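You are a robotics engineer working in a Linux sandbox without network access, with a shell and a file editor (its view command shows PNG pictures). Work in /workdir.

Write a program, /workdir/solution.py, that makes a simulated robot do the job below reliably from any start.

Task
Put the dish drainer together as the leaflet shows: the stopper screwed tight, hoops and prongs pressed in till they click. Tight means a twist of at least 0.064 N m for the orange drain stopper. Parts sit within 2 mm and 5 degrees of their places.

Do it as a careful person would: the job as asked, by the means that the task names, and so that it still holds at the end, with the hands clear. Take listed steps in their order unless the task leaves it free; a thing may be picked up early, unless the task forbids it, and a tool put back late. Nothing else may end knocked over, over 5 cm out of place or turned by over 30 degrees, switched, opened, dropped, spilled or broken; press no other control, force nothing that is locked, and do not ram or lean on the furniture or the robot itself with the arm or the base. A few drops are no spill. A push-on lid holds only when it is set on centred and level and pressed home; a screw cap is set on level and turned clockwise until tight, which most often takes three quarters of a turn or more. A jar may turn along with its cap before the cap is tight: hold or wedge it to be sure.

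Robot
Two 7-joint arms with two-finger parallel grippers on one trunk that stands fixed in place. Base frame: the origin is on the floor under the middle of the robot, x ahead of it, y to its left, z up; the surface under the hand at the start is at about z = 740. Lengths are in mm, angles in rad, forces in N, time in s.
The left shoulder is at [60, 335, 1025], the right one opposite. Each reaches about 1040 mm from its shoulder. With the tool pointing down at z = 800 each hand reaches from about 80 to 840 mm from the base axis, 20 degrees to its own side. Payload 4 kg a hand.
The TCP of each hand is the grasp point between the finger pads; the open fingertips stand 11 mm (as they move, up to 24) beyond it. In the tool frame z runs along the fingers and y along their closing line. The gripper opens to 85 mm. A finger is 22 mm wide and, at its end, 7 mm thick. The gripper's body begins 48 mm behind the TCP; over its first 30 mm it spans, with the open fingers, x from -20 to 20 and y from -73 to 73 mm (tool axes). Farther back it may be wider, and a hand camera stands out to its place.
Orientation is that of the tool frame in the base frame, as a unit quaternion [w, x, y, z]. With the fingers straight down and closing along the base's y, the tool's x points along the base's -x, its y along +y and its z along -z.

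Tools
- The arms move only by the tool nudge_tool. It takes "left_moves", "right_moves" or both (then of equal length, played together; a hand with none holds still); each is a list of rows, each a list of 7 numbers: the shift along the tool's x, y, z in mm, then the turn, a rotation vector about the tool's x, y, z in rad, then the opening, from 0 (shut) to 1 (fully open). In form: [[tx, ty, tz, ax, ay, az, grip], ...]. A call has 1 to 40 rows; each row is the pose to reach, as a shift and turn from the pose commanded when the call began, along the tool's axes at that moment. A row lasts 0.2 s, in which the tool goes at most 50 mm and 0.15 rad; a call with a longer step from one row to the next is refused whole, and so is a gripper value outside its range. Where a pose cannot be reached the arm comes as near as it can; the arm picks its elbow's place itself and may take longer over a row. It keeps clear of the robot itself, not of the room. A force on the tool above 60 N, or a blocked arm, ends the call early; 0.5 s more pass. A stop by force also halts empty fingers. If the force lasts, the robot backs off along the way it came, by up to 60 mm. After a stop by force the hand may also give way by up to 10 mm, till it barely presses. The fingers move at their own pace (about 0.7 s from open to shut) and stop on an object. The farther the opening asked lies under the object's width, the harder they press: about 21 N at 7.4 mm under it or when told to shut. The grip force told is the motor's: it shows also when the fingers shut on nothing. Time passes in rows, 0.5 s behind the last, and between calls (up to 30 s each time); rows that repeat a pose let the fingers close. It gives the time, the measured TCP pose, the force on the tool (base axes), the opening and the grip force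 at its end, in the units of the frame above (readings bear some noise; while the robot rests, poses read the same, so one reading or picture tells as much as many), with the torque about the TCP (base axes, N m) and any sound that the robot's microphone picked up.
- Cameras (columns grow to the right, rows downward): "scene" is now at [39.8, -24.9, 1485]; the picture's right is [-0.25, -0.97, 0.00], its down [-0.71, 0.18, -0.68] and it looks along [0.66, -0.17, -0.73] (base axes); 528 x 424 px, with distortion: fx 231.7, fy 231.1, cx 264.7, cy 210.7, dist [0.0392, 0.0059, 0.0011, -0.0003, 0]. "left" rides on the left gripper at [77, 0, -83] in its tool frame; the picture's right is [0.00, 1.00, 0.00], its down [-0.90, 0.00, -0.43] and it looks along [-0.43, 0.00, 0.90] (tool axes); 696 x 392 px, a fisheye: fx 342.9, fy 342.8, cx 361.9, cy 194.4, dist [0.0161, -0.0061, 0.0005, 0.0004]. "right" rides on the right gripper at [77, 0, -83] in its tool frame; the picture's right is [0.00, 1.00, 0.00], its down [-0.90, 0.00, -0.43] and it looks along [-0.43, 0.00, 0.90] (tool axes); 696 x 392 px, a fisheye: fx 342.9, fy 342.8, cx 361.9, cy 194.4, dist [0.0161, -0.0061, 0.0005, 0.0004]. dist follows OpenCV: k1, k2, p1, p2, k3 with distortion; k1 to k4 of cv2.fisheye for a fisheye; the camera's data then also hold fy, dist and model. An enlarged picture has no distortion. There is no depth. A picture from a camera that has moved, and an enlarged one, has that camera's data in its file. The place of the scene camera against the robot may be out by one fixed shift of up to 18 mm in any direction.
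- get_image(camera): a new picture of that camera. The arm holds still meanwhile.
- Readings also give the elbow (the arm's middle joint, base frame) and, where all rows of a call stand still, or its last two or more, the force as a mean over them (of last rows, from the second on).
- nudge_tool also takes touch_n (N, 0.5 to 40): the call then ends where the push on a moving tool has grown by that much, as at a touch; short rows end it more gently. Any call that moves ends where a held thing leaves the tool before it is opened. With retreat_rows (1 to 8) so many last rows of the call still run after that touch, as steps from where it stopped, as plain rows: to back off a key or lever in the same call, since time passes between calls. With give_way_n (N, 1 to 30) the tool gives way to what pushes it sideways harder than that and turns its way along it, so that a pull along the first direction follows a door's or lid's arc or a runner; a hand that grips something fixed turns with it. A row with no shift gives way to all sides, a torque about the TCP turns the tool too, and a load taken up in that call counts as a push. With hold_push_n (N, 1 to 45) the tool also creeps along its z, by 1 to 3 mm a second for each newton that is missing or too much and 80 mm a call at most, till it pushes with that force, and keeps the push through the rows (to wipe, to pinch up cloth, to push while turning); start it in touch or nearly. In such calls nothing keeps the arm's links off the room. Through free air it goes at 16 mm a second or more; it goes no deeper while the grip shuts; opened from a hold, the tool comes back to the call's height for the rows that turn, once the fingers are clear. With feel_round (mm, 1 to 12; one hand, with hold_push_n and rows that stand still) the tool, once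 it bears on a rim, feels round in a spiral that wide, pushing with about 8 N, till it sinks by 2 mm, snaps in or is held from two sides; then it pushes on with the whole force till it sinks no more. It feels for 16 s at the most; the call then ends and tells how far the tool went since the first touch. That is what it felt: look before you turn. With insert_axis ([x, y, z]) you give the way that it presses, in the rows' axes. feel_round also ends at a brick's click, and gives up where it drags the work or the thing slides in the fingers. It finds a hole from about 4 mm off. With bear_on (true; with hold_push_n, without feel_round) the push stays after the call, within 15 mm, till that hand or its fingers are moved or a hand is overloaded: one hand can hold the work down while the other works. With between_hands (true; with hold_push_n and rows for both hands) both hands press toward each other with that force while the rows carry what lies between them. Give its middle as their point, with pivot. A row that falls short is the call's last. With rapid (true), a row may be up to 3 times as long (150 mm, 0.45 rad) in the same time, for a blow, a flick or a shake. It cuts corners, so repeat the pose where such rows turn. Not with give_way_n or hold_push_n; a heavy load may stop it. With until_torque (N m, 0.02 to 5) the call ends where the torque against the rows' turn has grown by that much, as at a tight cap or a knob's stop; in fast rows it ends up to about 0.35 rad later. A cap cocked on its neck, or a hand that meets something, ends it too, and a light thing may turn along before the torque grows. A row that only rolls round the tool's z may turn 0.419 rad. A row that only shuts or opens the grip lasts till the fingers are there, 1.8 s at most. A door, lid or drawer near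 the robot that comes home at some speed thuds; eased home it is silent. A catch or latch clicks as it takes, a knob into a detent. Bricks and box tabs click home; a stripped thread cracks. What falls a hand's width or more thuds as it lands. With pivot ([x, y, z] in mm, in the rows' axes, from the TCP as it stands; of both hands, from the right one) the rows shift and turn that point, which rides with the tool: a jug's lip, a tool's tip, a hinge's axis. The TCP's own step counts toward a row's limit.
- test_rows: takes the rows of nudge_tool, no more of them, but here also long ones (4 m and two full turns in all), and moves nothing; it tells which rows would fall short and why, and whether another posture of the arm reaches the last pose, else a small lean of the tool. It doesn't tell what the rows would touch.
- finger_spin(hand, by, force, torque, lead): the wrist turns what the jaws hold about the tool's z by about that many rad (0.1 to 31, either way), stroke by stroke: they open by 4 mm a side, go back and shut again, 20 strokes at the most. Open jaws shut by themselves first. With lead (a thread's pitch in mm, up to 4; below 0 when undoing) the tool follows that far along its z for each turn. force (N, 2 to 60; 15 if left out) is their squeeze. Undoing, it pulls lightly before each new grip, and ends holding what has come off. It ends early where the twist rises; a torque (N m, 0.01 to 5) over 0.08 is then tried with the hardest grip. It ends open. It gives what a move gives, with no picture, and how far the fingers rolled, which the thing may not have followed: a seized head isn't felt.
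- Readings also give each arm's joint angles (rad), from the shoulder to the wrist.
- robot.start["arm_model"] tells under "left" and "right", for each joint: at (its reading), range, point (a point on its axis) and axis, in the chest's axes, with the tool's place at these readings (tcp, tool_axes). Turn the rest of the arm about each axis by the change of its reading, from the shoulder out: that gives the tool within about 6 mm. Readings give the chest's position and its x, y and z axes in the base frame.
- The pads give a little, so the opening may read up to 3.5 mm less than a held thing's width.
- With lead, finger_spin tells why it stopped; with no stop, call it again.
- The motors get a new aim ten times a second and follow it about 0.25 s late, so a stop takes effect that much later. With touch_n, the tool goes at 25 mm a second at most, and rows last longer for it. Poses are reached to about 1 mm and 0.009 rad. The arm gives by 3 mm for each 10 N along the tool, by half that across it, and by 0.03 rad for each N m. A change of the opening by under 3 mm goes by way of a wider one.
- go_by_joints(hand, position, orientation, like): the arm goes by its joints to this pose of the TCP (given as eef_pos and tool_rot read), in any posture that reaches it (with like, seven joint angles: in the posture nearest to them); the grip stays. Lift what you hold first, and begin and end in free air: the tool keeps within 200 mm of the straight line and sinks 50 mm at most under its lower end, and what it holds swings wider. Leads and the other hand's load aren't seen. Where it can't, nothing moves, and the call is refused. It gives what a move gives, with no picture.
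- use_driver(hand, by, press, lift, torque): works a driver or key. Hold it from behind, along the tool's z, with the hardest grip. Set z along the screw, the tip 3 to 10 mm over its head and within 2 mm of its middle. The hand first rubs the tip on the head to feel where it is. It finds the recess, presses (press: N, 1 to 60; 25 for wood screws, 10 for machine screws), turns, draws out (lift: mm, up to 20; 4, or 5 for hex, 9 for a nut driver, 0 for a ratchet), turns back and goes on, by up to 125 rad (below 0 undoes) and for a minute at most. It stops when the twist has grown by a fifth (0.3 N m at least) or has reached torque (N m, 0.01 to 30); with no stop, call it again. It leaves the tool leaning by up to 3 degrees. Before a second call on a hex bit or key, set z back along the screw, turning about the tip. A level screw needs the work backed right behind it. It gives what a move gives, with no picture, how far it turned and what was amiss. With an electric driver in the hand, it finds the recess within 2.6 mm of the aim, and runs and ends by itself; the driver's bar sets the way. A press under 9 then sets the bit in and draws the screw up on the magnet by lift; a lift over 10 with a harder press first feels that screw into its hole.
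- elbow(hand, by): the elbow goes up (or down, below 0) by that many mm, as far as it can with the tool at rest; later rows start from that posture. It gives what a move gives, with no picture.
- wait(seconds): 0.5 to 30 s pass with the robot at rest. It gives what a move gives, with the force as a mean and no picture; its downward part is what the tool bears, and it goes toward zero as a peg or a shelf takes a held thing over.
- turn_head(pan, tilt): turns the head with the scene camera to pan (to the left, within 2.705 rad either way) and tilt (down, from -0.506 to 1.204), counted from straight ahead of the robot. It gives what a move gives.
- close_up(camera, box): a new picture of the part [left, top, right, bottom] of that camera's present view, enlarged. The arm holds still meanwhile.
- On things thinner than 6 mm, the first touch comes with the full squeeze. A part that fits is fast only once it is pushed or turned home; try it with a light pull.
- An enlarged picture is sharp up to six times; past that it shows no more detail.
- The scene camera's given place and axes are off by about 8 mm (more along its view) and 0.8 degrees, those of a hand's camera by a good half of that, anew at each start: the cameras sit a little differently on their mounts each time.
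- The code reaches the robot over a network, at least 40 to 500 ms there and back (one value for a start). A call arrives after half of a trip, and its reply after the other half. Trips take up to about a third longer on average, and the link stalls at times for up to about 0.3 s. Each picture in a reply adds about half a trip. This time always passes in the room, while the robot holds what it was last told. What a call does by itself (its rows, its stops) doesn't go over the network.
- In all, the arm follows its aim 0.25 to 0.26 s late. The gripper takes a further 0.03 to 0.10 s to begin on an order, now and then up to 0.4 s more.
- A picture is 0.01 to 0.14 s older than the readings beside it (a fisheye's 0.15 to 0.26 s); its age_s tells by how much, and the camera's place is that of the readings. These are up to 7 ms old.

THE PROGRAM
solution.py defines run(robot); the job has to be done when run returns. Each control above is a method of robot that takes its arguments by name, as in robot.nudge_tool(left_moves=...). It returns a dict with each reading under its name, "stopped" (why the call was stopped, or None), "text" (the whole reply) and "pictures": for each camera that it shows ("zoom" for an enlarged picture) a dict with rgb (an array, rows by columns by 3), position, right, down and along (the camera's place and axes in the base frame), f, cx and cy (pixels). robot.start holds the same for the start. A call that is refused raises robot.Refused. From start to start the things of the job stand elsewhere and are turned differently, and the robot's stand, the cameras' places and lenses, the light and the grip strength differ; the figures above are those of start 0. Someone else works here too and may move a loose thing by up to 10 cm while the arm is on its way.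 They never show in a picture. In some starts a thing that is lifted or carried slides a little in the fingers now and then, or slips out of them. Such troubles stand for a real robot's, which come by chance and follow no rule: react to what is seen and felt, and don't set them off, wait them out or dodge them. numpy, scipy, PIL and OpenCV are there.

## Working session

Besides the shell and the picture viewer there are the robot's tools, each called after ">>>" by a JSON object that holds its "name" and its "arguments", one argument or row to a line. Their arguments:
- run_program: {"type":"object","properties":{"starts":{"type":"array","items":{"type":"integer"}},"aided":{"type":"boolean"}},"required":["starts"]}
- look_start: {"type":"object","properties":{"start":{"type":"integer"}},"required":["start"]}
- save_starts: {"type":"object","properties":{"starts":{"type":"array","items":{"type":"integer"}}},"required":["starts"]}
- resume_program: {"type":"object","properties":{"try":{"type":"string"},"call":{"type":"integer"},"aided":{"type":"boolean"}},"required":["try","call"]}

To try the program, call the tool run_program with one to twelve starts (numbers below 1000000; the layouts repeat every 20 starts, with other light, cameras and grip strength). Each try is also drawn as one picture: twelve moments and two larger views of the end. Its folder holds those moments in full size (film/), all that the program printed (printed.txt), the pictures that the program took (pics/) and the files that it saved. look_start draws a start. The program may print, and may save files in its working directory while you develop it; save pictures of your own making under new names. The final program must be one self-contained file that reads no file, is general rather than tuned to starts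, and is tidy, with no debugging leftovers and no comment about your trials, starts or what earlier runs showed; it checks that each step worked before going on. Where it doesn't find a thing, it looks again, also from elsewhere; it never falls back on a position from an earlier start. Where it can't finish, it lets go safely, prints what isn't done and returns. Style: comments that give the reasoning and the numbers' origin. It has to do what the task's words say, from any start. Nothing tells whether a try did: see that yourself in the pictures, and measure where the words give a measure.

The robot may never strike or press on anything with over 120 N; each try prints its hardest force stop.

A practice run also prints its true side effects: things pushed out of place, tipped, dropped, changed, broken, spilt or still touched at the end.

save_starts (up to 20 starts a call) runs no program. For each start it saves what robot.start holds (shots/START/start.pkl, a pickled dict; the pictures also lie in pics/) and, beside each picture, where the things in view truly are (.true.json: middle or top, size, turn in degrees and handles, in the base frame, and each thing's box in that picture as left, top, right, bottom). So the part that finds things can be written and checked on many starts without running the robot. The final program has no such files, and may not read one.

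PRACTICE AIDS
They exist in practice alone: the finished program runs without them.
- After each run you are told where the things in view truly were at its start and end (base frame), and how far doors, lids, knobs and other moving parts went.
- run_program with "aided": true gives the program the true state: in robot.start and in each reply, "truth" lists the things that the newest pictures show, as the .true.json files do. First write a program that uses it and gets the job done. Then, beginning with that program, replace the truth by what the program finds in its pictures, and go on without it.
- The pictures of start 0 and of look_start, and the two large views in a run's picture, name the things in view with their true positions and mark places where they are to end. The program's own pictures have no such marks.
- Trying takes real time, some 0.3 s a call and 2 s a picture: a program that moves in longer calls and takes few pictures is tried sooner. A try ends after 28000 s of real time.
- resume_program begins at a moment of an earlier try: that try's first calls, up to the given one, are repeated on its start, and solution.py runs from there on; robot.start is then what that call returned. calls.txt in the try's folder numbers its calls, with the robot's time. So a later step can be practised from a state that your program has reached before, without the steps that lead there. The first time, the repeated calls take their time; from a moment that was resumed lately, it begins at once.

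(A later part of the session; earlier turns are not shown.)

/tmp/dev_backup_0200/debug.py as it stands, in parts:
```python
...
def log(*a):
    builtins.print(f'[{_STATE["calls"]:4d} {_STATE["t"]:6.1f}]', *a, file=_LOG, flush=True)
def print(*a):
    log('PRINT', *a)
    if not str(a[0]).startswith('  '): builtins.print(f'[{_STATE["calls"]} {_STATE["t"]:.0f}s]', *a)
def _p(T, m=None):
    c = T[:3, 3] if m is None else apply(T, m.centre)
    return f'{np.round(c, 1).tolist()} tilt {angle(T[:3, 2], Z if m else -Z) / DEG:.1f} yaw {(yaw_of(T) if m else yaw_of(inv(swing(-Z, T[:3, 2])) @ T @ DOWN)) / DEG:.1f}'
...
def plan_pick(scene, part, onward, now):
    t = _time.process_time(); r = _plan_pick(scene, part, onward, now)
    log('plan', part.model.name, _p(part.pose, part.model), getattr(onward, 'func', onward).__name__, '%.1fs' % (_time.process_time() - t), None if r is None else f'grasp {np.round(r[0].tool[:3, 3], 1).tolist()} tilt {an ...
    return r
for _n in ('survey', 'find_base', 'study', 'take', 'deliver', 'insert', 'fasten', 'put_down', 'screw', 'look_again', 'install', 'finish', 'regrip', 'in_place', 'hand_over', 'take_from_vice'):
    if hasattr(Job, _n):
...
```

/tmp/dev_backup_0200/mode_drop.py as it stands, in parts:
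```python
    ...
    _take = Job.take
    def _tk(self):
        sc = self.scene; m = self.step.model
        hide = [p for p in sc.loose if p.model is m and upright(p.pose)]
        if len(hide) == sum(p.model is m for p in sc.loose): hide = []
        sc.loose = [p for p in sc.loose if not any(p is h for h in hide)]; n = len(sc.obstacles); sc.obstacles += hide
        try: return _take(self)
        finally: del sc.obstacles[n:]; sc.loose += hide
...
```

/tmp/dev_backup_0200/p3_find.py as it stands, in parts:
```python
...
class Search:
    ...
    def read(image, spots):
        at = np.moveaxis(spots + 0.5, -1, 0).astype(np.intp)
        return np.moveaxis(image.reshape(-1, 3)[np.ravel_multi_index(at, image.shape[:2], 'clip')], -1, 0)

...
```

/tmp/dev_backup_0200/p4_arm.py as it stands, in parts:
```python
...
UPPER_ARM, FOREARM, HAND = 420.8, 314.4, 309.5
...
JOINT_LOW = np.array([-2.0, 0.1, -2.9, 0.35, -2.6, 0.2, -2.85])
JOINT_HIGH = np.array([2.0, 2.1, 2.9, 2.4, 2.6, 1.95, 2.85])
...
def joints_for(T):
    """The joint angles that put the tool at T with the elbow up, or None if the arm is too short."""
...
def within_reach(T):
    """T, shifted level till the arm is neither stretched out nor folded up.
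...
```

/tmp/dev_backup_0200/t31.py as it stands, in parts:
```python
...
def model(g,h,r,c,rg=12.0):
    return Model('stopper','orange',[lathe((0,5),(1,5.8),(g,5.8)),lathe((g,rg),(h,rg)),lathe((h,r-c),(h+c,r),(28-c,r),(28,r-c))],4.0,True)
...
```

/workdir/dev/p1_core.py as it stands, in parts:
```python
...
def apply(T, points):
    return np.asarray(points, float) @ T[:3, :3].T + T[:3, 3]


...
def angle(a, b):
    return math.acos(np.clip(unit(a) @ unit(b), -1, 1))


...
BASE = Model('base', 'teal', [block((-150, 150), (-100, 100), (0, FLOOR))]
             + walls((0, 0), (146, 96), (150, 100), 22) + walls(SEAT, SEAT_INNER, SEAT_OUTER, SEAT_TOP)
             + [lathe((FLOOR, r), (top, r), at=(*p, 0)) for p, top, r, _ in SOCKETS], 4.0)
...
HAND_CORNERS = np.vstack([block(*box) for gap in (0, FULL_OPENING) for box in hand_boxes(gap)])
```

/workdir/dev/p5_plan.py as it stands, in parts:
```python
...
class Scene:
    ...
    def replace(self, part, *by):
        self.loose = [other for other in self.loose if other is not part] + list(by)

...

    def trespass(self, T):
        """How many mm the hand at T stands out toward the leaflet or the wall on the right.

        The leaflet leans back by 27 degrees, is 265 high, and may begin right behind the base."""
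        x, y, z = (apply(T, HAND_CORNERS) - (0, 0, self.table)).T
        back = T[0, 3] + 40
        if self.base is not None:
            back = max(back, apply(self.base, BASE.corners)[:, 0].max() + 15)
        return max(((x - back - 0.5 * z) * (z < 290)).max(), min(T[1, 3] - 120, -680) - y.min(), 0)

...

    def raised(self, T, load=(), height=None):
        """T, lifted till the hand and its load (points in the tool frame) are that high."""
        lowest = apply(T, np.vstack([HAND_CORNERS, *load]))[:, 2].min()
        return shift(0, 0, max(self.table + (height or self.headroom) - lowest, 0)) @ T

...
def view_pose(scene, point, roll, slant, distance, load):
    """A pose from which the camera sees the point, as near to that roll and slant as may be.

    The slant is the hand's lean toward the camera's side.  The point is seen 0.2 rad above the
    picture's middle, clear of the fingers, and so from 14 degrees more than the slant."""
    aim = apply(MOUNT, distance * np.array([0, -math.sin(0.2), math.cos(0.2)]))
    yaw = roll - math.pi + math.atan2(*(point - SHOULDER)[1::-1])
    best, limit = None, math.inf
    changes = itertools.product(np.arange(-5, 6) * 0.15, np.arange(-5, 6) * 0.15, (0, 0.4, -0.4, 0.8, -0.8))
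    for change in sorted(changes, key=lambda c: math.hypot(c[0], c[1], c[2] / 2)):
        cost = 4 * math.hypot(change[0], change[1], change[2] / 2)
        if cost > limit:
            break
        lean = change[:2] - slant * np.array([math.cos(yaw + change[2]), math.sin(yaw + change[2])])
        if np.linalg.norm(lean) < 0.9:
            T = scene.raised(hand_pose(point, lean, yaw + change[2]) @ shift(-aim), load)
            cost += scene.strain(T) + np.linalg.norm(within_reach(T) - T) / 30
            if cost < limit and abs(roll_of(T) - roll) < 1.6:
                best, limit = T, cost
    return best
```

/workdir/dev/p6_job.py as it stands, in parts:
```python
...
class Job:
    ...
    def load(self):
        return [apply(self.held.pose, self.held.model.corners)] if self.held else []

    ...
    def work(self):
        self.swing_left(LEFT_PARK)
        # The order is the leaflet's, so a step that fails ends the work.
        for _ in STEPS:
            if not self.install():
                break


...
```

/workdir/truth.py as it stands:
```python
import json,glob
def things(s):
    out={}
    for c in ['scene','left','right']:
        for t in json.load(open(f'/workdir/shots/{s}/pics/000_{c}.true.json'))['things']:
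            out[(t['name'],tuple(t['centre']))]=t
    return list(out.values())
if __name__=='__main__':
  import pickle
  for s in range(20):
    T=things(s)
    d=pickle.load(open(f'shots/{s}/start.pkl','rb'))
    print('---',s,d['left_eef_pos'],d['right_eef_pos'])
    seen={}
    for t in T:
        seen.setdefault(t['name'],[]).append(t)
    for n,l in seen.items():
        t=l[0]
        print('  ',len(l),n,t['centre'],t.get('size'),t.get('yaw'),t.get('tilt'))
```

```bash
cd /workdir; sed -n 1,330p dev/p6_job.py
```

```text
# ---------------------------------------------------------------------------- the job

# Each part's place in the base's frame, in the leaflet's order.
STEPS = ([Thing(STOPPER, shift(*DRAIN, DRAIN_TOP - 11.6))]
         + [Thing(PRONG, shift(*p, FLOOR)) for p in PRONG_SOCKETS]
         + [Thing(HOOP, shift(x, -35, FLOOR) @ turn(Z * math.pi / 2)) for x, _ in HOOP_SOCKETS[::2]]
         + [Thing(HOLDER, shift(*SEAT, FLOOR)), Thing(DIVIDER, shift(*SEAT, FLOOR + 2.5))])
# How far above its place a part meets the mouth of what it goes into.
MOUTH = {STOPPER: 11.6, PRONG: PRONG_TOP - FLOOR, HOOP: HOOP_TOP - FLOOR,
         HOLDER: SEAT_TOP - FLOOR, DIVIDER: 72 - 2.5}
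THREAD = 6.2            # the stopper rests on its thread this far above its place: three turns of 2 mm
TIGHT = 0.064           # N m, from the task
CLICKING = (PRONG, HOOP)
# The ways a stout part can be put down to be gripped anew, the one nearest to upright first.
RESTS = {STOPPER: (UPRIGHT, FLAT_ON, INVERTED), HOLDER: (UPRIGHT, ON_EDGE, FLAT_ON, INVERTED)}
LEFT_PARK = hand_pose((365, 590, 1120), (0, 0), math.pi)    # out of the right arm's way
ALL_ROUND = (2.1, 0.0, -2.1)    # angles of the wrist's last joint, a third of a turn apart


class Surprise(Exception):
    """Things are not as the last look showed them."""


class Job:
    def __init__(self, robot):
        self.arm, self.left, self.scene = Arm(robot, 'right'), Arm(robot, 'left'), Scene()
        self.troubles = (Surprise, robot.Refused)
        self.held = None        # the part in the fingers, with its pose in the tool frame
        self.grasp = None       # how the fingers closed on it
        self.lost_at = None     # where the hand was when a part left it
        self.fumbled = False    # whether the last pick failed
        self.calibrated = False
        self.random = np.random.default_rng(0)

    # ------------------------------------------------------------------ moving

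    @property
    def load(self):
        return [apply(self.held.pose, self.held.model.corners)] if self.held else []

    @property
    def carried(self):
        return [Thing(self.held.model, self.arm.tool @ self.held.pose)] if self.held else []

    def check_grip(self):
        if self.held and self.arm.gap < 0.5 * self.grasp.width:
            name, self.held, self.lost_at = self.held.model.name, None, self.arm.tool[:3, 3]
            raise Surprise(f'the {name} has left the fingers')

    def move(self, *poses, **options):
        """A move through what should be free air."""
        stopped = self.arm.move(*poses, **options)
        self.check_grip()
        if stopped:
            raise Surprise(f'a move was stopped: {stopped}')

    def rise(self):
        """Straight up to the travel height; slowly at first, out of a stand or past a neighbour."""
        T = self.arm.tool
        height = self.scene.raised(T, self.load)[2, 3] - T[2, 3]
        if height > 3:
            steps = [h for h in (4, 10, 16, 22, 30, 45, 75, 105) if h < height] + [height]
            self.move(*[within_reach(up(h) @ T) for h in steps])

    def travel(self, T):
        """To the travel height over T."""
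        arm = self.arm
        self.rise()
        goal = within_reach(self.scene.raised(T, self.load))
        self.move(*[within_reach(self.scene.raised(P, self.load)) for P in route(arm.tool, goal, arm.roll)])
        # The arm picks its own elbow's place; every plan here counts on the highest one.
        if np.abs(arm.joints - joints_for(goal)).max() > 0.5:
            arm.call('elbow', hand='right', by=200)
            self.move(goal)

    def swing_left(self, T):
        """The left hand to T, through the free air over its side of the table."""
        left = self.left
        stopped = left.move(*map(mirrored, route(mirrored(left.tool), mirrored(T), left.roll)))
        if not stopped and np.abs(left.joints - joints_for(mirrored(T))).max() > 0.5:
            left.call('elbow', hand='left', by=200)
        return stopped

    def lower(self, T):
        """Down to T from above it, feeling for anything in the way."""
        height = self.arm.tool[2, 3] - T[2, 3]
        self.move(*[within_reach(up(h) @ T) for h in np.arange(0, max(height, 1), 25)[::-1]], touch_n=8)

    def views(self, points, distance, slant, rolls=ALL_ROUND, zoom=0):
        """Pictures of the places from all round, beginning at the side that the hand is on."""
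        arm, shots = self.arm, []
        if not self.held:
            arm.opening = FULL_OPENING      # the fingers hide least when they are wide apart
        for roll in rolls[::-1] if arm.roll < 0 else rolls:
            left = list(points)
            while left:
                point = left.pop(np.argmin([np.linalg.norm(p - arm.tool[:3, 3]) for p in left]))
                T = view_pose(self.scene, point, roll, slant, distance, self.load)
                if T is not None:
                    self.travel(T)
                    shots.append(arm.close_up(point + block(*[(-zoom, zoom)] * 3)) if zoom else arm.picture())
        return shots

    # ------------------------------------------------------------------ looking

    def base_guesses(self):
        """Where the base may be: where it was, then wherever a look over the table shows teal."""
        arm, scene, first = self.arm, self.scene, (480, -240)
        if self.calibrated:
            first = scene.base[:2, 3]
            yield scene.base
        for place in (first, first, (550, 50), (550, -520), (380, -240), (680, -240)):
            shots = self.views([np.r_[place, scene.table]], 480, 0.0, (2.3, -0.4))
            if shots:
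                arm.tint = arm.tint if self.calibrated else tint_of(shots, scene.table)
                yield from base_candidates([s.corrected(arm.lens, arm.tint) for s in shots], scene.table)[:2]

    def find_base(self):
        """Look till the base is seen; returns the pictures that showed it."""
        for T in self.base_guesses():
            shots = self.measure_base(T)
            if shots:
                return shots
        raise Surprise('the base is not to be seen')

    def measure_base(self, T):
        """Fit the base near T from close by; the first time, calibrate the camera on it."""
        arm, scene = self.arm, self.scene
        if self.calibrated:
            shots = self.views([T[:3, 3]], 300, 0.2, (np.clip(arm.roll, -2.3, 2.3),))
            if not shots:
                return []
            # This step's part may be in its socket already.
            T, share = fit_base(T, shots + [arm.close_up(apply(T, BASE.corners))], self.carried,
                                STEPS[:len(scene.fitted) + 1])
        else:
            shots = self.views([T[:3, 3]], 300, 0.3, (2.3, 1.15, 0.0, -1.15, -2.3))
            if len(shots) < 4:
                return []
            lens, T, shares = calibrate((base_candidates(shots, scene.table) + [T])[0], shots)
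            share = shares.min()
            if share > BASE_SEEN:
                arm.lens, self.calibrated = lens, True
        if share <= BASE_SEEN:
            return []
        scene.base = T
        return [s.corrected(arm.lens, arm.tint) for s in shots]

    def survey(self, attempt):
        """Find the loose parts: on both sides of the base, and wherever one was lost.

        Later attempts look from other sides, and farther afield."""
        scene = self.scene
        shots = self.find_base()
        middle = scene.base[:3, 3]
        places = [middle + (dx, dy, 0) for dx, dy in ((-90, 340), (-170, -170), (40, -280), (-130, -380))]
        if attempt > 2:
            places += [middle + (dx, dy, 0) for dx, dy in ((-200, -450), (120, -450), (-200, 0), (0, 520))]
        if scene.plan is not None:
            places.append(middle)
        if self.lost_at is not None:
            places.append(np.r_[self.lost_at[:2], scene.table])
        shots += self.views(places, 380, 0.25, np.add(ALL_ROUND, (0, 0.45, -0.45)[attempt % 3]))
        scene.plan, scene.obstacles, scene.loose, stands = Plan(shots, scene.base), [], [], []
        for board in BOARDS:
            T = scene.plan.find_board(board, scene.obstacles)
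            if T is not None:
                scene.obstacles.append(Thing(board.model, T))
                stands += [Thing(model, T @ place) for model, place in board.places]
        stands.append(Thing(self.step.model, self.place))
        low, high = np.r_[150, middle[1] - 620, scene.table], middle + (260, 680, 115)
        # What is found hides its own pixels from the later searches, so the plainest cases go first.
        for anywhere, model in itertools.product((False, True), (HOLDER, STOPPER, PRONG, DIVIDER, HOOP)):
            count = (sum(step.model is model for step in STEPS[len(scene.fitted):])
                     - sum(part.model is model for part in scene.loose))
            guesses = [] if anywhere else [T for kind, T in stands if kind is model]
            if count and (anywhere or guesses):
                scene.loose += find_parts(model, count, shots, low, high, scene.parts(), scene.plan, guesses, anywhere)

    def study(self, part):
        """The part as close, slanting views show it (None if it isn't there), and these views."""
        model, scene, centre = part.model, self.scene, middle_of(part)
        shots = self.views([centre], 250, 0.45, zoom=model.radius + 15)
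        low, high = np.r_[centre[:2] - 70, scene.table], np.r_[centre[:2] + 70, scene.table + 115]
        others = scene.parts(without=part)
        found = shots and find_parts(model, 1, shots, low, high, others, scene.plan, [part.pose])
        scene.replace(part, *found)
        return (found + [None])[0], shots

    def track_base(self, shots, seated=False):
        """Fit the base anew, best at this step's socket: it slides easily."""
        scene, near = self.scene, self.step.pose[:3, 3]
        fitted = STEPS[:len(scene.fitted) + seated]
        others = [Thing(model, scene.base @ T) for model, T in fitted] + scene.loose + self.carried
        T, share = refine(BASE, scene.base, shots, (3, 3, 0.5, 0.003, 0.003, 0.02), (4, 2, 1.2, 0.8), others,
                          centre=near)
        if share < 0.6 and edges_in_view(BASE, scene.base, shots, others) < 100:
            return      # the camera of a hand that leans far looks past the base
        if share < 0.6:
            T, share = max((T, share), fit_base(scene.base, shots, self.carried, fitted), key=lambda fit: fit[1])
        if share < BASE_SEEN:
            raise Surprise('the base is not where it was')
        scene.base = turn(Z * yaw_of(T))
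        scene.base[:3, 3] = apply(T, near) - apply(scene.base, near)

    def track_held(self, shots):
        """Fit the part in the fingers.  The flat pads let it slide only in their plane, and a hoop
        roll about its wire.  One view tells a slide along its line of sight badly, above all for
        the small stopper, so a slide is believed only where it fits clearly better."""
        model, tool, gripped = self.held.model, shots[0].tool, inv(self.grasp.tool)
        pad = apply(self.grasp.tool, (0, 0, fingertip(self.grasp.width) - 10))
        rolling = 0.03 if model is HOOP else 0.01

        def fit(start, slide, reaches, doubt):
            T, share = refine(model, tool @ start, shots, (slide, 0.4, slide, rolling, 0.02, rolling),
                              reaches + (4, 2.5, 1.5, 1, 0.8), self.scene.parts(), tool, pad)
            return share - doubt, inv(tool) @ T

        fits = [fit(gripped, 1.2, (), 0), fit(gripped, 5 if model is STOPPER else 12, (9, 6), 0.07)]
        # A slide by more than a slender part's thickness can lead the fit astray: start all round.
        if model in CLICKING and max(share for share, _ in fits) < 0.7:
            starts = [self.held.pose] + [shift(x, 0, z) @ gripped for x, z, _ in circle(9, n=8)]
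            fits += [fit(start, 4, (5,), 0.22) for start in starts]
        self.held = Thing(model, max(fits, key=lambda fit: fit[0])[1])

    # ------------------------------------------------------------------ picking up

    @property
    def step(self):
        return STEPS[len(self.scene.fitted)]

    @property
    def place(self):
        return self.scene.base @ self.step.pose

    def offset(self, T):
        """The pose T of this step's part, in the frame of its place."""
        return inv(self.place) @ self.step.model.alike(T, self.place)

    def in_socket(self, T):
        off = self.offset(T)
        return (math.hypot(*off[:2, 3]) < 3 and off[2, 3] < MOUTH[self.step.model] - 2
                and angle(off[:3, 2], Z) < 0.25)

    def destinations(self, near):
        """Where this step's part may go, the best first: its place, else somewhere to be gripped
        anew.  Each is a function of the grasp and the tool's pose that gives a stop or None."""
        model, scene = self.step.model, self.scene
        points = scene.points(without=near)
        places = turnings(model, up(THREAD * (model is STOPPER)) @ self.place)

        def to_place(grasp, now):
            if grasp.cost < (math.inf if model in RESTS else FIRM):
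                return best_stop(scene, model, places, points, DROP_GAPS, grasp, now)
            return None

        yield to_place
        if model in VICE_HOLDS:
            yield partial(vice_stop, scene, model)
        for rest in RESTS.get(model, ()):
            halves = (0, math.pi) if abs(rest[2, 2]) < 0.5 else (0,)
            poses = [T @ turn(Z * half) for T in scene.bare_poses(near, rest) for half in halves]
            yield partial(best_stop, scene, model, poses, points, DROP_GAPS)

    def take(self, attempt):
        """Pick up a part for this step.  One on the base is in the way, so it goes first; one
        that has fallen elsewhere goes last, when there is most room round it."""
        model, scene = self.step.model, self.scene

        def order(part):
            on_base = (np.abs(apply(inv(scene.base), middle_of(part))[:2]) < (170, 120)).all()
            return (not self.in_socket(part.pose), not on_base, not upright(part.pose),
                    np.linalg.norm(middle_of(part) - SHOULDER))

        for part in sorted((part for part in scene.loose if part.model is model), key=order):
            shots = []
            if model not in CLICKING or not upright(part.pose) or self.in_socket(part.pose):
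                part, shots = self.study(part)
            if part is None:
                continue
            # One that has just escaped the fingers is first moved, or it would do so again.
            if self.fumbled and not upright(part.pose) and self.drag(part):
                return
            for onward in (*self.destinations(part), None):
                plan = plan_pick(scene, part, onward, self.arm.tool)
                if plan:
                    self.fumbled = True     # till it is lifted
                    self.pick(part, *plan, shots)
                    return
            # Every fourth time such a part is passed over, so that it can't hold up the others.
            if attempt % 4 < 3 and self.drag(part):
                return
        raise Surprise(f'no {model.name} is seen where it can be gripped')

    def drag(self, part):
        """Bear lightly on the part with the shut fingers and draw it along; False if it can't be reached."""
        arm, plan = self.arm, plan_drag(self.scene, part, self.random)
        if plan is None:
            return False
        T, stroke = plan
        self.rise()
        arm.opening, self.fumbled = 0, False
        self.travel(T)
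        self.lower(up(10) @ T)
        arm.settle(up(10) @ T)
        arm.move(up(-5) @ T, step=1.5, touch_n=2)
        arm.play(arm.still(3) + rows_through(arm.tool, [shift(stroke) @ arm.tool], 0, 2.5), hold_push_n=3)
        self.rise()
        return True

    def pick(self, part, grasp, stop, shots):
        """Come down on the part, checking that it is still as the shots show it, and grip it."""
        arm, scene, model, T = self.arm, self.scene, part.model, stop.pose
        others = scene.parts(without=part) + [thing for thing in scene.obstacles if thing.model is LEFT_HAND]
        self.rise()
        arm.opening = stop.gap
        self.travel(T @ grasp.tool)
        # Look from the travel height, and again from just over the part if that is much lower.
        top = apply(T, model.corners)[:, 2].max() - scene.table
        for again in range(1 + (top < scene.headroom - 50)):
            if again:
                self.lower(scene.raised(T @ grasp.tool, height=top + 15))
            shots = shots + [arm.close_up(apply(T, model.corners))]
            fit, share = fit_part(model, T, shots[-1:], others)
            if share < 0.45:
                raise Surprise(f'the {model.name} is not where it was')
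            if not upright(T):      # a single view can't tell a tilt from a shift
                fit, _ = fit_part(model, T, shots, others)
```

```bash
cd /workdir; sed -n 331,700p dev/p6_job.py
```

```text
            T = model.alike(fit, T)
        goal = T @ grasp.tool
        self.lower(up(12) @ goal)
        arm.settle(up(12) @ goal)
        # A slender part that lies flat is gripped as deep as may be: down to what it lies on.
        deeper = 6 * (model in VICE_HOLDS and grasp.cost >= FIRM)
        if arm.move(up(-deeper) @ goal, step=2.5, touch_n=4):
            arm.relax()
            if arm.tool[2, 3] > goal[2, 3] + 4:
                raise Surprise(f'the fingers met something over the {model.name}')
        self.grip(model, grasp, goal, stop.gap)
        scene.replace(part)

    def grip(self, model, grasp, goal, gap):
        """Shut the fingers on a part that would sit as the grasp says with the tool at the goal."""
        arm = self.arm
        off = inv(arm.tool) @ goal
        arm.open_to(0)
        if not 0.7 * grasp.width - 0.5 < arm.gap < 1.1 * grasp.width + 3:
            arm.open_to(gap)
            raise Surprise(f'the fingers did not close on the {model.name}')
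        # Closing has centred the part between the pads; along them it is where it was seen.
        self.held = Thing(model, shift(off[0, 3], 0, off[2, 3]) @ turn(Y * rotvec(off)) @ inv(grasp.tool))
        self.grasp = Grasp(inv(self.held.pose), arm.gap, grasp.cost)

    def release(self, gap):
        self.arm.relax()
        part, self.held = self.carried[0], None
        self.arm.open_to(gap)
        return part

    # ------------------------------------------------------------------ gripping anew

    def put_down(self, stop):
        arm = self.arm
        self.travel(stop.pose @ inv(self.held.pose))
        self.track_held([arm.picture()])
        goal = self.held.model.alike(stop.pose, self.carried[0].pose) @ inv(self.held.pose)
        self.lower(up(BOARD + 6) @ goal)
        arm.move(up(-8) @ goal, step=1.5, touch_n=3)
        self.check_grip()
        self.scene.loose.append(self.release(stop.gap))
        self.rise()

    def lay_aside(self):
        """Put the part on the bare table leaning just as it does, to come to rest by itself.
        Chance helps to choose the place, so that a second time it lies differently."""
        part, grasp = self.carried[0], inv(self.held.pose)
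        T = min(self.scene.bare_poses(part, part.pose),
                key=lambda T: self.scene.strain(T @ grasp) + self.random.uniform(0, 0.2))
        self.put_down(Stop(0, T, self.grasp.width + 10))

    def hand_over(self, stop):
        """Let the left hand hold the part upright while the right one takes it from above."""
        arm, left, scene, model = self.arm, self.left, self.scene, self.held.model
        self.travel(stop.pose @ inv(self.held.pose))
        self.track_held(arm.look(apply(self.carried[0].pose, model.corners)))
        offer = stop.pose @ inv(self.held.pose)
        arm.settle(offer)
        hold, width = vice_hold(scene, model, offer)
        before = hold @ shift(0, 0, -100)
        left.opening = width + VICE_ROOM
        onward = next(self.destinations(self.carried[0]))
        scene.obstacles.append(Thing(LEFT_HAND, hold))
        try:
            if self.swing_left(before) or left.move(before, hold @ shift(0, 0, -50)) or left.move(hold, touch_n=8):
                raise Surprise('the left hand met something')
            left.open_to(0)
            if abs(left.gap - width) > 3:
                raise Surprise(f'the left hand did not close on the {model.name}')
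            grasp, part = self.grasp, self.release(stop.gap)
            aside = offer @ shift(0, 0, -70)
            try:
                self.move(aside)
                scene.headroom = VICE[2] + 120
                self.take_from_vice(part, onward)
            except self.troubles:       # take it back as it was given
                arm.opening = stop.gap
                self.travel(aside)
                self.move(aside, offer)
                self.grip(model, grasp, offer, stop.gap)
                raise
        finally:
            scene.headroom = TRAVEL
            scene.obstacles.pop()
            self.lost_at = self.lost_at if self.held else hold[:3, 3]
            left.open_to(width + VICE_ROOM)
            left.move(left.tool @ shift(0, 0, -80), step=20)
            self.swing_left(LEFT_PARK)

    def take_from_vice(self, part, onward):
        """The part may have turned between the hands, so it is first looked at from the right."""
        model, scene = part.model, self.scene
        shots = self.views([middle_of(part)], 260, 0.6, (-1.0, -2.4), zoom=model.radius + 15)
        if shots:
            T, _ = refine(model, part.pose, shots, (4, 4, 4, 0.1, 0.1, 0.1), (9, 6, 4, 2, 1.2), scene.obstacles[-1:])
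            part = Thing(model, T)
        plan = plan_pick(scene, part, onward, self.arm.tool)
        if not plan:
            raise Surprise(f'the {model.name} cannot be brought to its place')
        self.pick(part, *plan, shots)

    # ------------------------------------------------------------------ putting in

    def deliver(self):
        """Bring the held part to its place and fasten it, or to where it can be gripped anew."""
        model = self.step.model
        self.arm.snaps = 0
        if self.in_socket(self.carried[0].pose) and (model in RESTS or self.grasp.cost < FIRM):
            return self.fasten(self.grasp.width + 4.4, found_there=True)
        self.rise()
        self.fumbled = False
        grasp = self.grasp._replace(tool=inv(self.held.pose))
        for detour, onward in enumerate(self.destinations(self.carried[0])):
            stop = onward(grasp, self.arm.tool)
            if stop and detour:
                return self.hand_over(stop) if model in VICE_HOLDS else self.put_down(stop)
            if stop:
                self.insert(stop.pose)
                return self.fasten(stop.gap)
        return self.lay_aside()

    def aim(self):
        """Look at the held part and its socket together; returns the tool's pose for its place."""
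        model, scene = self.step.model, self.scene
        socket = apply(self.place, model.corners.clip(max=(99, 99, 0))) + Z * MOUTH[model]
        shots = self.arm.look(np.vstack([socket - 15, socket + 15, apply(self.carried[0].pose, model.corners)]))
        self.track_held(shots)
        self.track_base(shots)
        place = self.place
        if model is DIVIDER:        # it goes by the holder, which has play in its seat
            seat = scene.base @ shift(*SEAT, FLOOR)
            holder, share = refine(HOLDER, seat, shots, (1, 1, 0.5, 0.005, 0.005, 0.015), (2, 1.2, 0.8), self.carried)
            if share > 0.4:
                place = holder @ inv(seat) @ place
        return model.alike(place, self.carried[0].pose) @ inv(self.held.pose)

    def insert(self, place):
        """Bring the part's foot into its socket; where it is stopped, feel round ever wider."""
        arm, model = self.arm, self.step.model
        # It is in once its foot is past the lead-in, and past the top of the holder's rails.
        mouth, depth = MOUTH[model], {STOPPER: 3.5, DIVIDER: 16}.get(model, 6)
        self.travel(place @ inv(self.held.pose))
        goal = self.aim()

        def entered():
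            self.check_grip()
            return arm.snaps or arm.tool[2, 3] - goal[2, 3] < mouth - depth

        for spiral in (0, 3, 5, 7):
            self.lower(up(mouth + 14) @ goal)
            for _ in range(3):
                last, goal = goal, self.aim()
                if model.apart(goal @ self.held.pose, last @ self.held.pose) < 2:
                    break
                arm.settle(up(mouth + 14) @ goal)
            arm.settle(up(mouth + 8) @ goal, 0.7)
            arm.move(up(mouth - depth - 8) @ goal, step=1.5, touch_n=4)
            # The stopper sinks so little that a slide in the fingers could pass for it.
            if model is STOPPER or (spiral and not entered()):
                arm.play(arm.still(2), hold_push_n=6, feel_round=spiral or 3, insert_axis=(-arm.tool[2, :3]).tolist())
            if entered():
                return
            arm.relax()
            self.move(up(10) @ arm.tool)
        self.grasp = self.grasp._replace(cost=math.inf)     # so that it is gripped anew
        raise Surprise(f'the {model.name} does not go in')

    def fasten(self, gap, found_there=False):
        """Press or screw the part home, let go and check that it is there."""
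        arm, model = self.arm, self.step.model
        if model is STOPPER:
            self.screw(gap)
        else:
            height = self.offset(self.carried[0].pose)[2, 3]
            if height > 15:
                arm.move(up(10 - height) @ arm.tool, step=4, touch_n=6)
            # The catches take some 16 N; at 26 N a part begins to slide in the fingers.
            for force in (20, 10) if model in CLICKING else (6,):
                if not arm.snaps:
                    arm.move(up(-22) @ arm.tool, step=1.5, touch_n=force)
                    self.check_grip()
            # A part must click, unless it was found in its catch already; then its height tells.
            allowed = 8 if model not in CLICKING else 2 if found_there else -math.inf
            if not arm.snaps and self.offset(self.carried[0].pose)[2, 3] > allowed:
                raise Surprise(f'the {model.name} does not go home')
            self.release(gap)
        self.rise()
        if not self.in_place(heard=model in CLICKING and arm.snaps):
            raise Surprise(f'the {model.name} is not in its place')
        self.scene.fitted.append(self.step)

    def in_place(self, heard):
        """Whether the pictures show the part within the task's 2 mm and 5 degrees of its place.

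        After a click one look from above is enough; else it is looked at from all round."""
        model, scene = self.step.model, self.scene
        shots = [] if heard else self.views([apply(self.place, model.centre)], 250, 0.45, zoom=model.radius + 30)
        shots = shots or self.arm.look(apply(self.place, model.corners))
        self.track_base(shots, seated=True)
        sigma = (1, 1, 1, 0.02, 0.02, 0.02) if heard else (2, 2, 3, 0.04, 0.04, 0.04)
        fit, share = refine(model, self.place, shots, sigma, (4, 2, 1.2, 0.8), scene.parts())
        off = self.offset(fit)
        return (share > 0.4 and np.linalg.norm(apply(off, model.centre) - model.centre) < 2 + heard
                and np.linalg.norm(rotvec(off)) < 5 * DEG)

    # ------------------------------------------------------------------ screwing

    def stroke(self, start, by, count):
        """Poses that turn the tool clockwise about the drain, as far as the arm can follow."""
        axis, arc = self.place, [start]
        while len(arc) <= count:
            T = axis @ turn(-Z * by * len(arc)) @ inv(axis) @ start
            if self.scene.strain(T) > 1 or abs(joints_for(T)[6] - roll_of(arc[-1])) > 1:
                break
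            arc.append(T)
        return arc[1:]

    def regrip(self, height):
        """Grip the stopper, which is that far above its place, for the longest stroke."""
        arm, scene = self.arm, self.scene
        if angle(arm.tool[:3, 2], -Z) > 0.1:
            self.rise()
        self.track_base(arm.look(apply(self.place, block((-40, 40), (-40, 40), (0,)))), seated=True)
        options = []
        for tilt in (0, 15, -15, 30, -30):
            # The pads cover the head, from 13.5 mm over the stopper's foot upward.
            tool = up(20.5) @ DOWN @ turn(Y * tilt * DEG) @ shift(0, 0, 7 - abs(tilt) / 8 - fingertip(25.5))
            for P in turnings(STOPPER, up(height) @ self.place):
                if scene.strain(P @ tool) < 1:
                    options.append((len(self.stroke(P @ tool, 0.3, 20)) - abs(tilt) / 10, P @ tool, tool))
            if options and max(option[0] for option in options) > 8:
                break
        if not options:
            raise Surprise('the drain is out of reach')
        _, goal, tool = max(options, key=lambda option: option[0])
        if arm.tool[2, 3] < goal[2, 3] + 15 and angle(goal[:3, 2], -Z) < 0.1:
            self.move(*route(arm.tool, goal, arm.roll))
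        else:
            self.travel(goal)
            self.lower(goal)
        arm.settle(goal)
        self.grip(STOPPER, Grasp(tool, 25.5, 0.0), goal, arm.opening)

    def tighten(self):
        """Turn the stopper as far as this grip goes; returns whether it is tight.

        The push keeps the base from turning along.  A brisk stroke may be stopped by a jolt, so
        a slow one has to meet the twist again, and a quarter more than the task asks for."""
        arm = self.arm
        for _ in range(6):
            arc = self.stroke(arm.tool, 0.135, 25)[:-4]     # the rest is kept for the slow stroke
            if not arc:
                break
            stopped = arm.play(rows_through(arm.tool, arc, 0), hold_push_n=6, until_torque=1.1 * TIGHT)
            self.check_grip()
            if stopped:
                rows = arm.still(3) + rows_through(arm.tool, self.stroke(arm.tool, 0.012, 30), 0)
                if arm.play(rows, hold_push_n=8, until_torque=1.25 * TIGHT):
                    self.check_grip()
                    return True
        return False

    def screw(self, gap):
        """Turn the stopper grip by grip till it is tight; its three turns take about five."""
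        wide = 25.5 + 16
        for _ in range(12):
            height = np.clip(self.offset(self.release(gap).pose)[2, 3], 0, THREAD)
            if gap < wide:
                self.arm.open_to(wide)
            gap = wide
            self.regrip(height)
            if self.tighten():
                self.release(wide)
                return
        self.release(wide)
        raise Surprise('the stopper does not get tight')

    # ------------------------------------------------------------------ the whole

    def install(self):
        """Do the next step, looking again after each surprise; returns whether it is done."""
        count, stale = len(self.scene.fitted), self.scene.plan is None
        for attempt in range(16):
            try:
                if stale:
                    self.look_again(attempt)
                stale = False
                if self.held is None:
                    self.take(attempt)
                if self.held:
                    self.deliver()
            except self.troubles as trouble:
                print(f'Looking again: {trouble}.')
                stale = True
            if len(self.scene.fitted) > count:
                self.lost_at = None
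                return True
        return False

    def look_again(self, attempt):
        self.arm.relax()
        self.rise()
        if self.held:
            self.find_base()
        else:
            self.survey(attempt)

    def finish(self):
        """Set down whatever is still held, and lift the hand clear."""
        self.arm.relax()
        if self.held:
            self.lay_aside()
        self.rise()
        self.move(within_reach(up(80) @ self.arm.tool))

    def work(self):
        self.swing_left(LEFT_PARK)
        # The order is the leaflet's, so a step that fails ends the work.
        for _ in STEPS:
            if not self.install():
                break


def run(robot):
    job = Job(robot)
    for stage in (job.work, job.finish):
        try:
            stage()
        except job.troubles as trouble:
            print(f'Stopped: {trouble}.')
    left = [step.model.name for step in STEPS[len(job.scene.fitted):]]
    print(f'Not done: {", ".join(left)}.' if left else 'The dish drainer is put together.')
```

```bash
cd /workdir; ls; ls shots | head -30; cat dev/truth.py 2>/dev/null | head -30; python3 - <<'E'
import json,glob,math
import numpy as np
for s in range(20):
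    fs=glob.glob(f'shots/{s}/pics/*.true.json')+glob.glob(f'shots/{s}/*.true.json')
    th={}
    for f in fs:
        d=json.load(open(f))
        d=d if isinstance(d,list) else d.get('things',d)
        for t in d: th[t['name']]=t
    if s==0: print(list(th)); print([t for n,t in th.items() if 'leaflet' in n])
    L=[t for n,t in th.items() if 'leaflet' in n]; B=[t for n,t in th.items() if 'base' in n]; Bo=[t for n,t in th.items() if 'board' in n]
    c=lambda t:t.get('centre') or t.get('middle')
    print(s,'L',[(np.round(c(t)).tolist(),t.get('yaw')) for t in L],'B',[(np.round(c(t)).tolist(),t.get('yaw')) for t in B],'boards',[(np.round(c(t)[:2]).tolist(),t.get('yaw')) for t in Bo])
E
```

```text
dev
pics
runs
shots
solution.py
start0
truth.py
0
1
10
11
12
13
14
15
16
17
18
19
2
3
4
5
6
7
8
9
['teal drainer base', 'white cutlery holder', 'orange cutlery divider', 'white plate hoop', 'orange glass prong', 'orange drain stopper', 'hoop board', 'dish cloth']
[]
0 L [] B [([699.0, -230.0, 751.0], 67.0)] boards [([585.0, 106.0], -85.0)]
1 L [] B [([587.0, -243.0, 751.0], 83.0)] boards [([517.0, 129.0], -86.0)]
2 L [] B [([514.0, -224.0, 751.0], 145.0)] boards [([522.0, 107.0], -86.0)]
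3 L [] B [([391.0, -167.0, 751.0], 86.0)] boards [([437.0, 156.0], -76.0)]
4 L [] B [([671.0, -226.0, 751.0], 89.0)] boards [([712.0, 104.0], -81.0)]
5 L [([783.0, -234.0, 873.0], -96.0)] B [([409.0, -186.0, 751.0], 179.0)] boards [([404.0, 155.0], -83.0)]
6 L [] B [([527.0, -223.0, 751.0], 18.0)] boards [([445.0, 76.0], -85.0)]
7 L [] B [([495.0, -194.0, 751.0], 179.0)] boards []
8 L [] B [([475.0, -277.0, 751.0], -19.0)] boards [([399.0, 85.0], -94.0)]
9 L [] B [([511.0, -303.0, 751.0], -92.0)] boards [([464.0, 15.0], -96.0)]
10 L [([780.0, -250.0, 873.0], -90.0)] B [([497.0, -270.0, 751.0], 169.0)] boards [([411.0, 63.0], -81.0)]
11 L [] B [([417.0, -297.0, 751.0], 156.0)] boards [([384.0, 72.0], -86.0)]
12 L [] B [([465.0, -210.0, 751.0], -81.0)] boards []
13 L [([762.0, -174.0, 873.0], -93.0)] B [([435.0, -204.0, 751.0], 91.0)] boards [([401.0, 122.0], -94.0)]
14 L [([804.0, -397.0, 873.0], -91.0)] B [([500.0, -334.0, 751.0], -158.0)] boards [([456.0, 33.0], -93.0)]
15 L [([768.0, -108.0, 873.0], -109.0)] B [([411.0, -198.0, 751.0], -90.0)] boards [([376.0, 129.0], -94.0)]
16 L [([830.0, -252.0, 873.0], -92.0)] B [([506.0, -312.0, 751.0], -16.0)] boards [([470.0, 9.0], -93.0)]
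17 L [([772.0, -152.0, 873.0], -85.0)] B [([509.0, -200.0, 751.0], 89.0)] boards [([388.0, 106.0], -85.0)]
18 L [] B [([517.0, -219.0, 751.0], 2.0)] boards [([467.0, 72.0], -87.0)]
19 L [] B [([589.0, -200.0, 751.0], 178.0)] boards [([516.0, 63.0], -86.0)]
```

```bash
cd /workdir/dev; cat sub.py; python3 - <<'E'
from sub import *
E
python3 - <<'E'
import re
p='p5_plan.py'; s=open(p).read()
old=s[s.index("    def trespass(self, T):"):s.index("    def raised(self")]
new='''    def trespass(self, T, work):
        """How many mm the hand at T stands out toward the leaflet or the wall on the right.

        The leaflet leans back by 27 degrees and is 265 high.  It may begin right behind the base,
        or behind the point that the hand works on."""
        x, y, z = (apply(T, HAND_CORNERS) - (0, 0, self.table)).T
        back = work[0] + 30
        if self.base is not None:
            back = max(back, apply(self.base, BASE.corners)[:, 0].max() + 15)
        return max(((x - back - 0.5 * z) * (z < 290)).max(), min(work[1] - 120, -680) - y.min(), 0)

    def strain(self, T, work=None):
        """The cost of a pose of the tool; infinite if the arm can't take it."""
        q = joints_for(T)
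        wrist = T[:3, 3] - HAND * T[:3, 2]
        if q is None or wrist[0] < 170:     # that is where the trunk begins
            return math.inf
        room = min((q - JOINT_LOW).min(), (JOINT_HIGH - q).min())
        if room < 0:
            return math.inf
        trespass = self.trespass(T, T[:3, 3] if work is None else work)
        return angle(T[:3, 2], -Z) ** 2 + max(0.3 - room, 0) + trespass / 40

'''
s=s.replace(old,new).replace("cost += scene.strain(T) + np.linalg.norm(within_reach(T) - T) / 30","cost += scene.strain(T, point) + np.linalg.norm(within_reach(T) - T) / 30")
open(p,'w').write(s)
p='debug.py'; s=open(p).read()
s=s.replace("getattr(onward, 'func', onward).__name__","'fish' if onward is None else getattr(onward, 'func', onward).__name__")
s=s.replace("'hand_over', 'take_from_vice')","'hand_over', 'take_from_vice', 'drag', 'lay_aside')")
s=s.replace("for _n in ('survey'","""_plan_drag = plan_drag
def plan_drag(scene, part, random):
    t = _time.process_time(); r = _plan_drag(scene, part, random)
    log('plan drag', part.model.name, _p(part.pose, part.model), '%.1fs' % (_time.process_time() - t), None if r is None else (_p(r[0]), np.round(r[1]).tolist()))
    return r
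for _n in ('survey'""")
open(p,'w').write(s)
p='mode_drop.py'; s=open(p).read()
s=s.replace("def _tk(self):","def _tk(self, attempt):").replace("return _take(self)","return _take(self, attempt)")
open(p,'w').write(s)
E
cat lib.py | head -30; cat rec.py; grep -n "trespass" t*.py | head
```

```text
def sub(f, *pairs):
    s=open(f).read()
    for a,b in pairs:
        assert s.count(a)==1,(f,a[:80],s.count(a))
        s=s.replace(a,b)
    open(f,'w').write(s)
def between(f,a,b,new):
    s=open(f).read(); i=s.index(a); j=s.index(b,i); open(f,'w').write(s[:i]+new+s[j:])
import sys,glob,time,pickle,os
DBG=[]
exec(''.join(open(f).read() for f in sorted(glob.glob('/workdir/dev/p[0-9]_*.py'))).replace('fits.append((share + value + bonus, T))','fits.append((share + value + bonus, T)); DBG.append((model.name, anywhere, T, share, value, bonus))'))
sys.path.insert(0,'/workdir/dev')
from mont import mont
def load(run,name):
    o=pickle.load(open(f'/workdir/runs/{run}/{name}.pkl','rb')); return list(o['pictures'].values())[0]
def draw(model,T,shot,im=None,reach=1.0,others=(),z=1):
    if im is None: im=cv2.resize(shot.rgb[:,:,::-1].astype(np.uint8),None,fx=z,fy=z,interpolation=cv2.INTER_CUBIC)
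    M=inv(shot.frame)@T
    p,n,_,uv,mm,found=seek_edges(model,shot,M,reach,shot.cover(others))
    q=shot.pixels(apply(M,p)); ok=found&(np.abs(((q-uv)*n).sum(1))*mm<np.maximum(.45,1.1*mm))
    for a,k in zip(q,ok): cv2.circle(im,tuple((((a+.5)*z-.5)*16).round().astype(int)),16,(0,255,0) if k else (255,0,255),-1,cv2.LINE_AA,4)
    return im
def dataset(run):
    return pickle.load(open(f'/workdir/runs/{run}/data.pkl','rb'))
def bgr(p): return np.ascontiguousarray((p.rgb if isinstance(p,Shot) else p['rgb'])[:,:,::-1]).astype(np.uint8)
RUNS=sorted(os.path.basename(os.path.dirname(f)) for f in glob.glob('/workdir/runs/0[01][09]_*/data.pkl'))
def truths(D):
    out={}
    for d in D:
        for t in d['truth'] or []: out.setdefault(t['name'],{})[tuple(np.round(np.array(t['centre'])/20+.013))]=t
    R={}
    for k,v in out.items():
        l=[]
        for t in v.values():
            if all(np.linalg.norm(np.array(t['centre'])-u['centre'])>8 for u in l): l.append(t)
        R[k]=l
    return R
def shots_of(D,tag,lens=np.eye(4),kind=None):
from lib import *
import json
from PIL import Image
MODELS={m.name:m for m in (STOPPER,PRONG,HOOP,HOLDER,DIVIDER,BASE,*[b.model for b in BOARDS])}
class Run:
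    def __init__(s,name):
        s.dir=glob.glob(f'/workdir/runs/{name}*')[0]
        s.rec=pickle.load(open(s.dir+'/rec.pkl','rb'))
        calls=[int(l.split()[0]) for l in open(s.dir+'/calls.txt') if l.split()[3] in('get_image','close_up')]
        files=sorted((f for f in glob.glob(s.dir+'/pics/*.png') if not os.path.basename(f).startswith('000_')),key=lambda f:int(os.path.basename(f).split('_')[0]))
        s.files=dict(zip(calls,files)); s.n=(len(calls),len(files))
    def picture(s,call):
        f=s.files[call]; d=json.load(open(f[:-4]+'.json')); d['rgb']=np.array(Image.open(f).convert('RGB')); return d
    def shot(s,spec):
        call,gap,lens,tint=spec; sh=Shot(s.picture(call),gap,lens,tint); sh.call=call; return sh
    def shots(s,r): return [s.shot(x) for x in r['shots']]
    def fits(s,model=None,call=None):
        return [r for r in s.rec if 'P' in r and (model is None or r['model']==model) and (call is None or call in [x[0] for x in r['shots']])]
    def finds(s,model=None): return [r for r in s.rec if 'find' in r and (model is None or r['find']==model)]
def others(r): return [Thing(MODELS[n],T) for n,T in r['others']]
def save(ims,cols,size,name='t'):
    fs=[]
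    for i,im in enumerate(ims):
        cv2.imwrite(f'/tmp/m{i}.png',im); fs.append(f'/tmp/m{i}.png')
    os.system(f'python3 /workdir/dev/mont.py {cols} {size} '+' '.join(fs))
```

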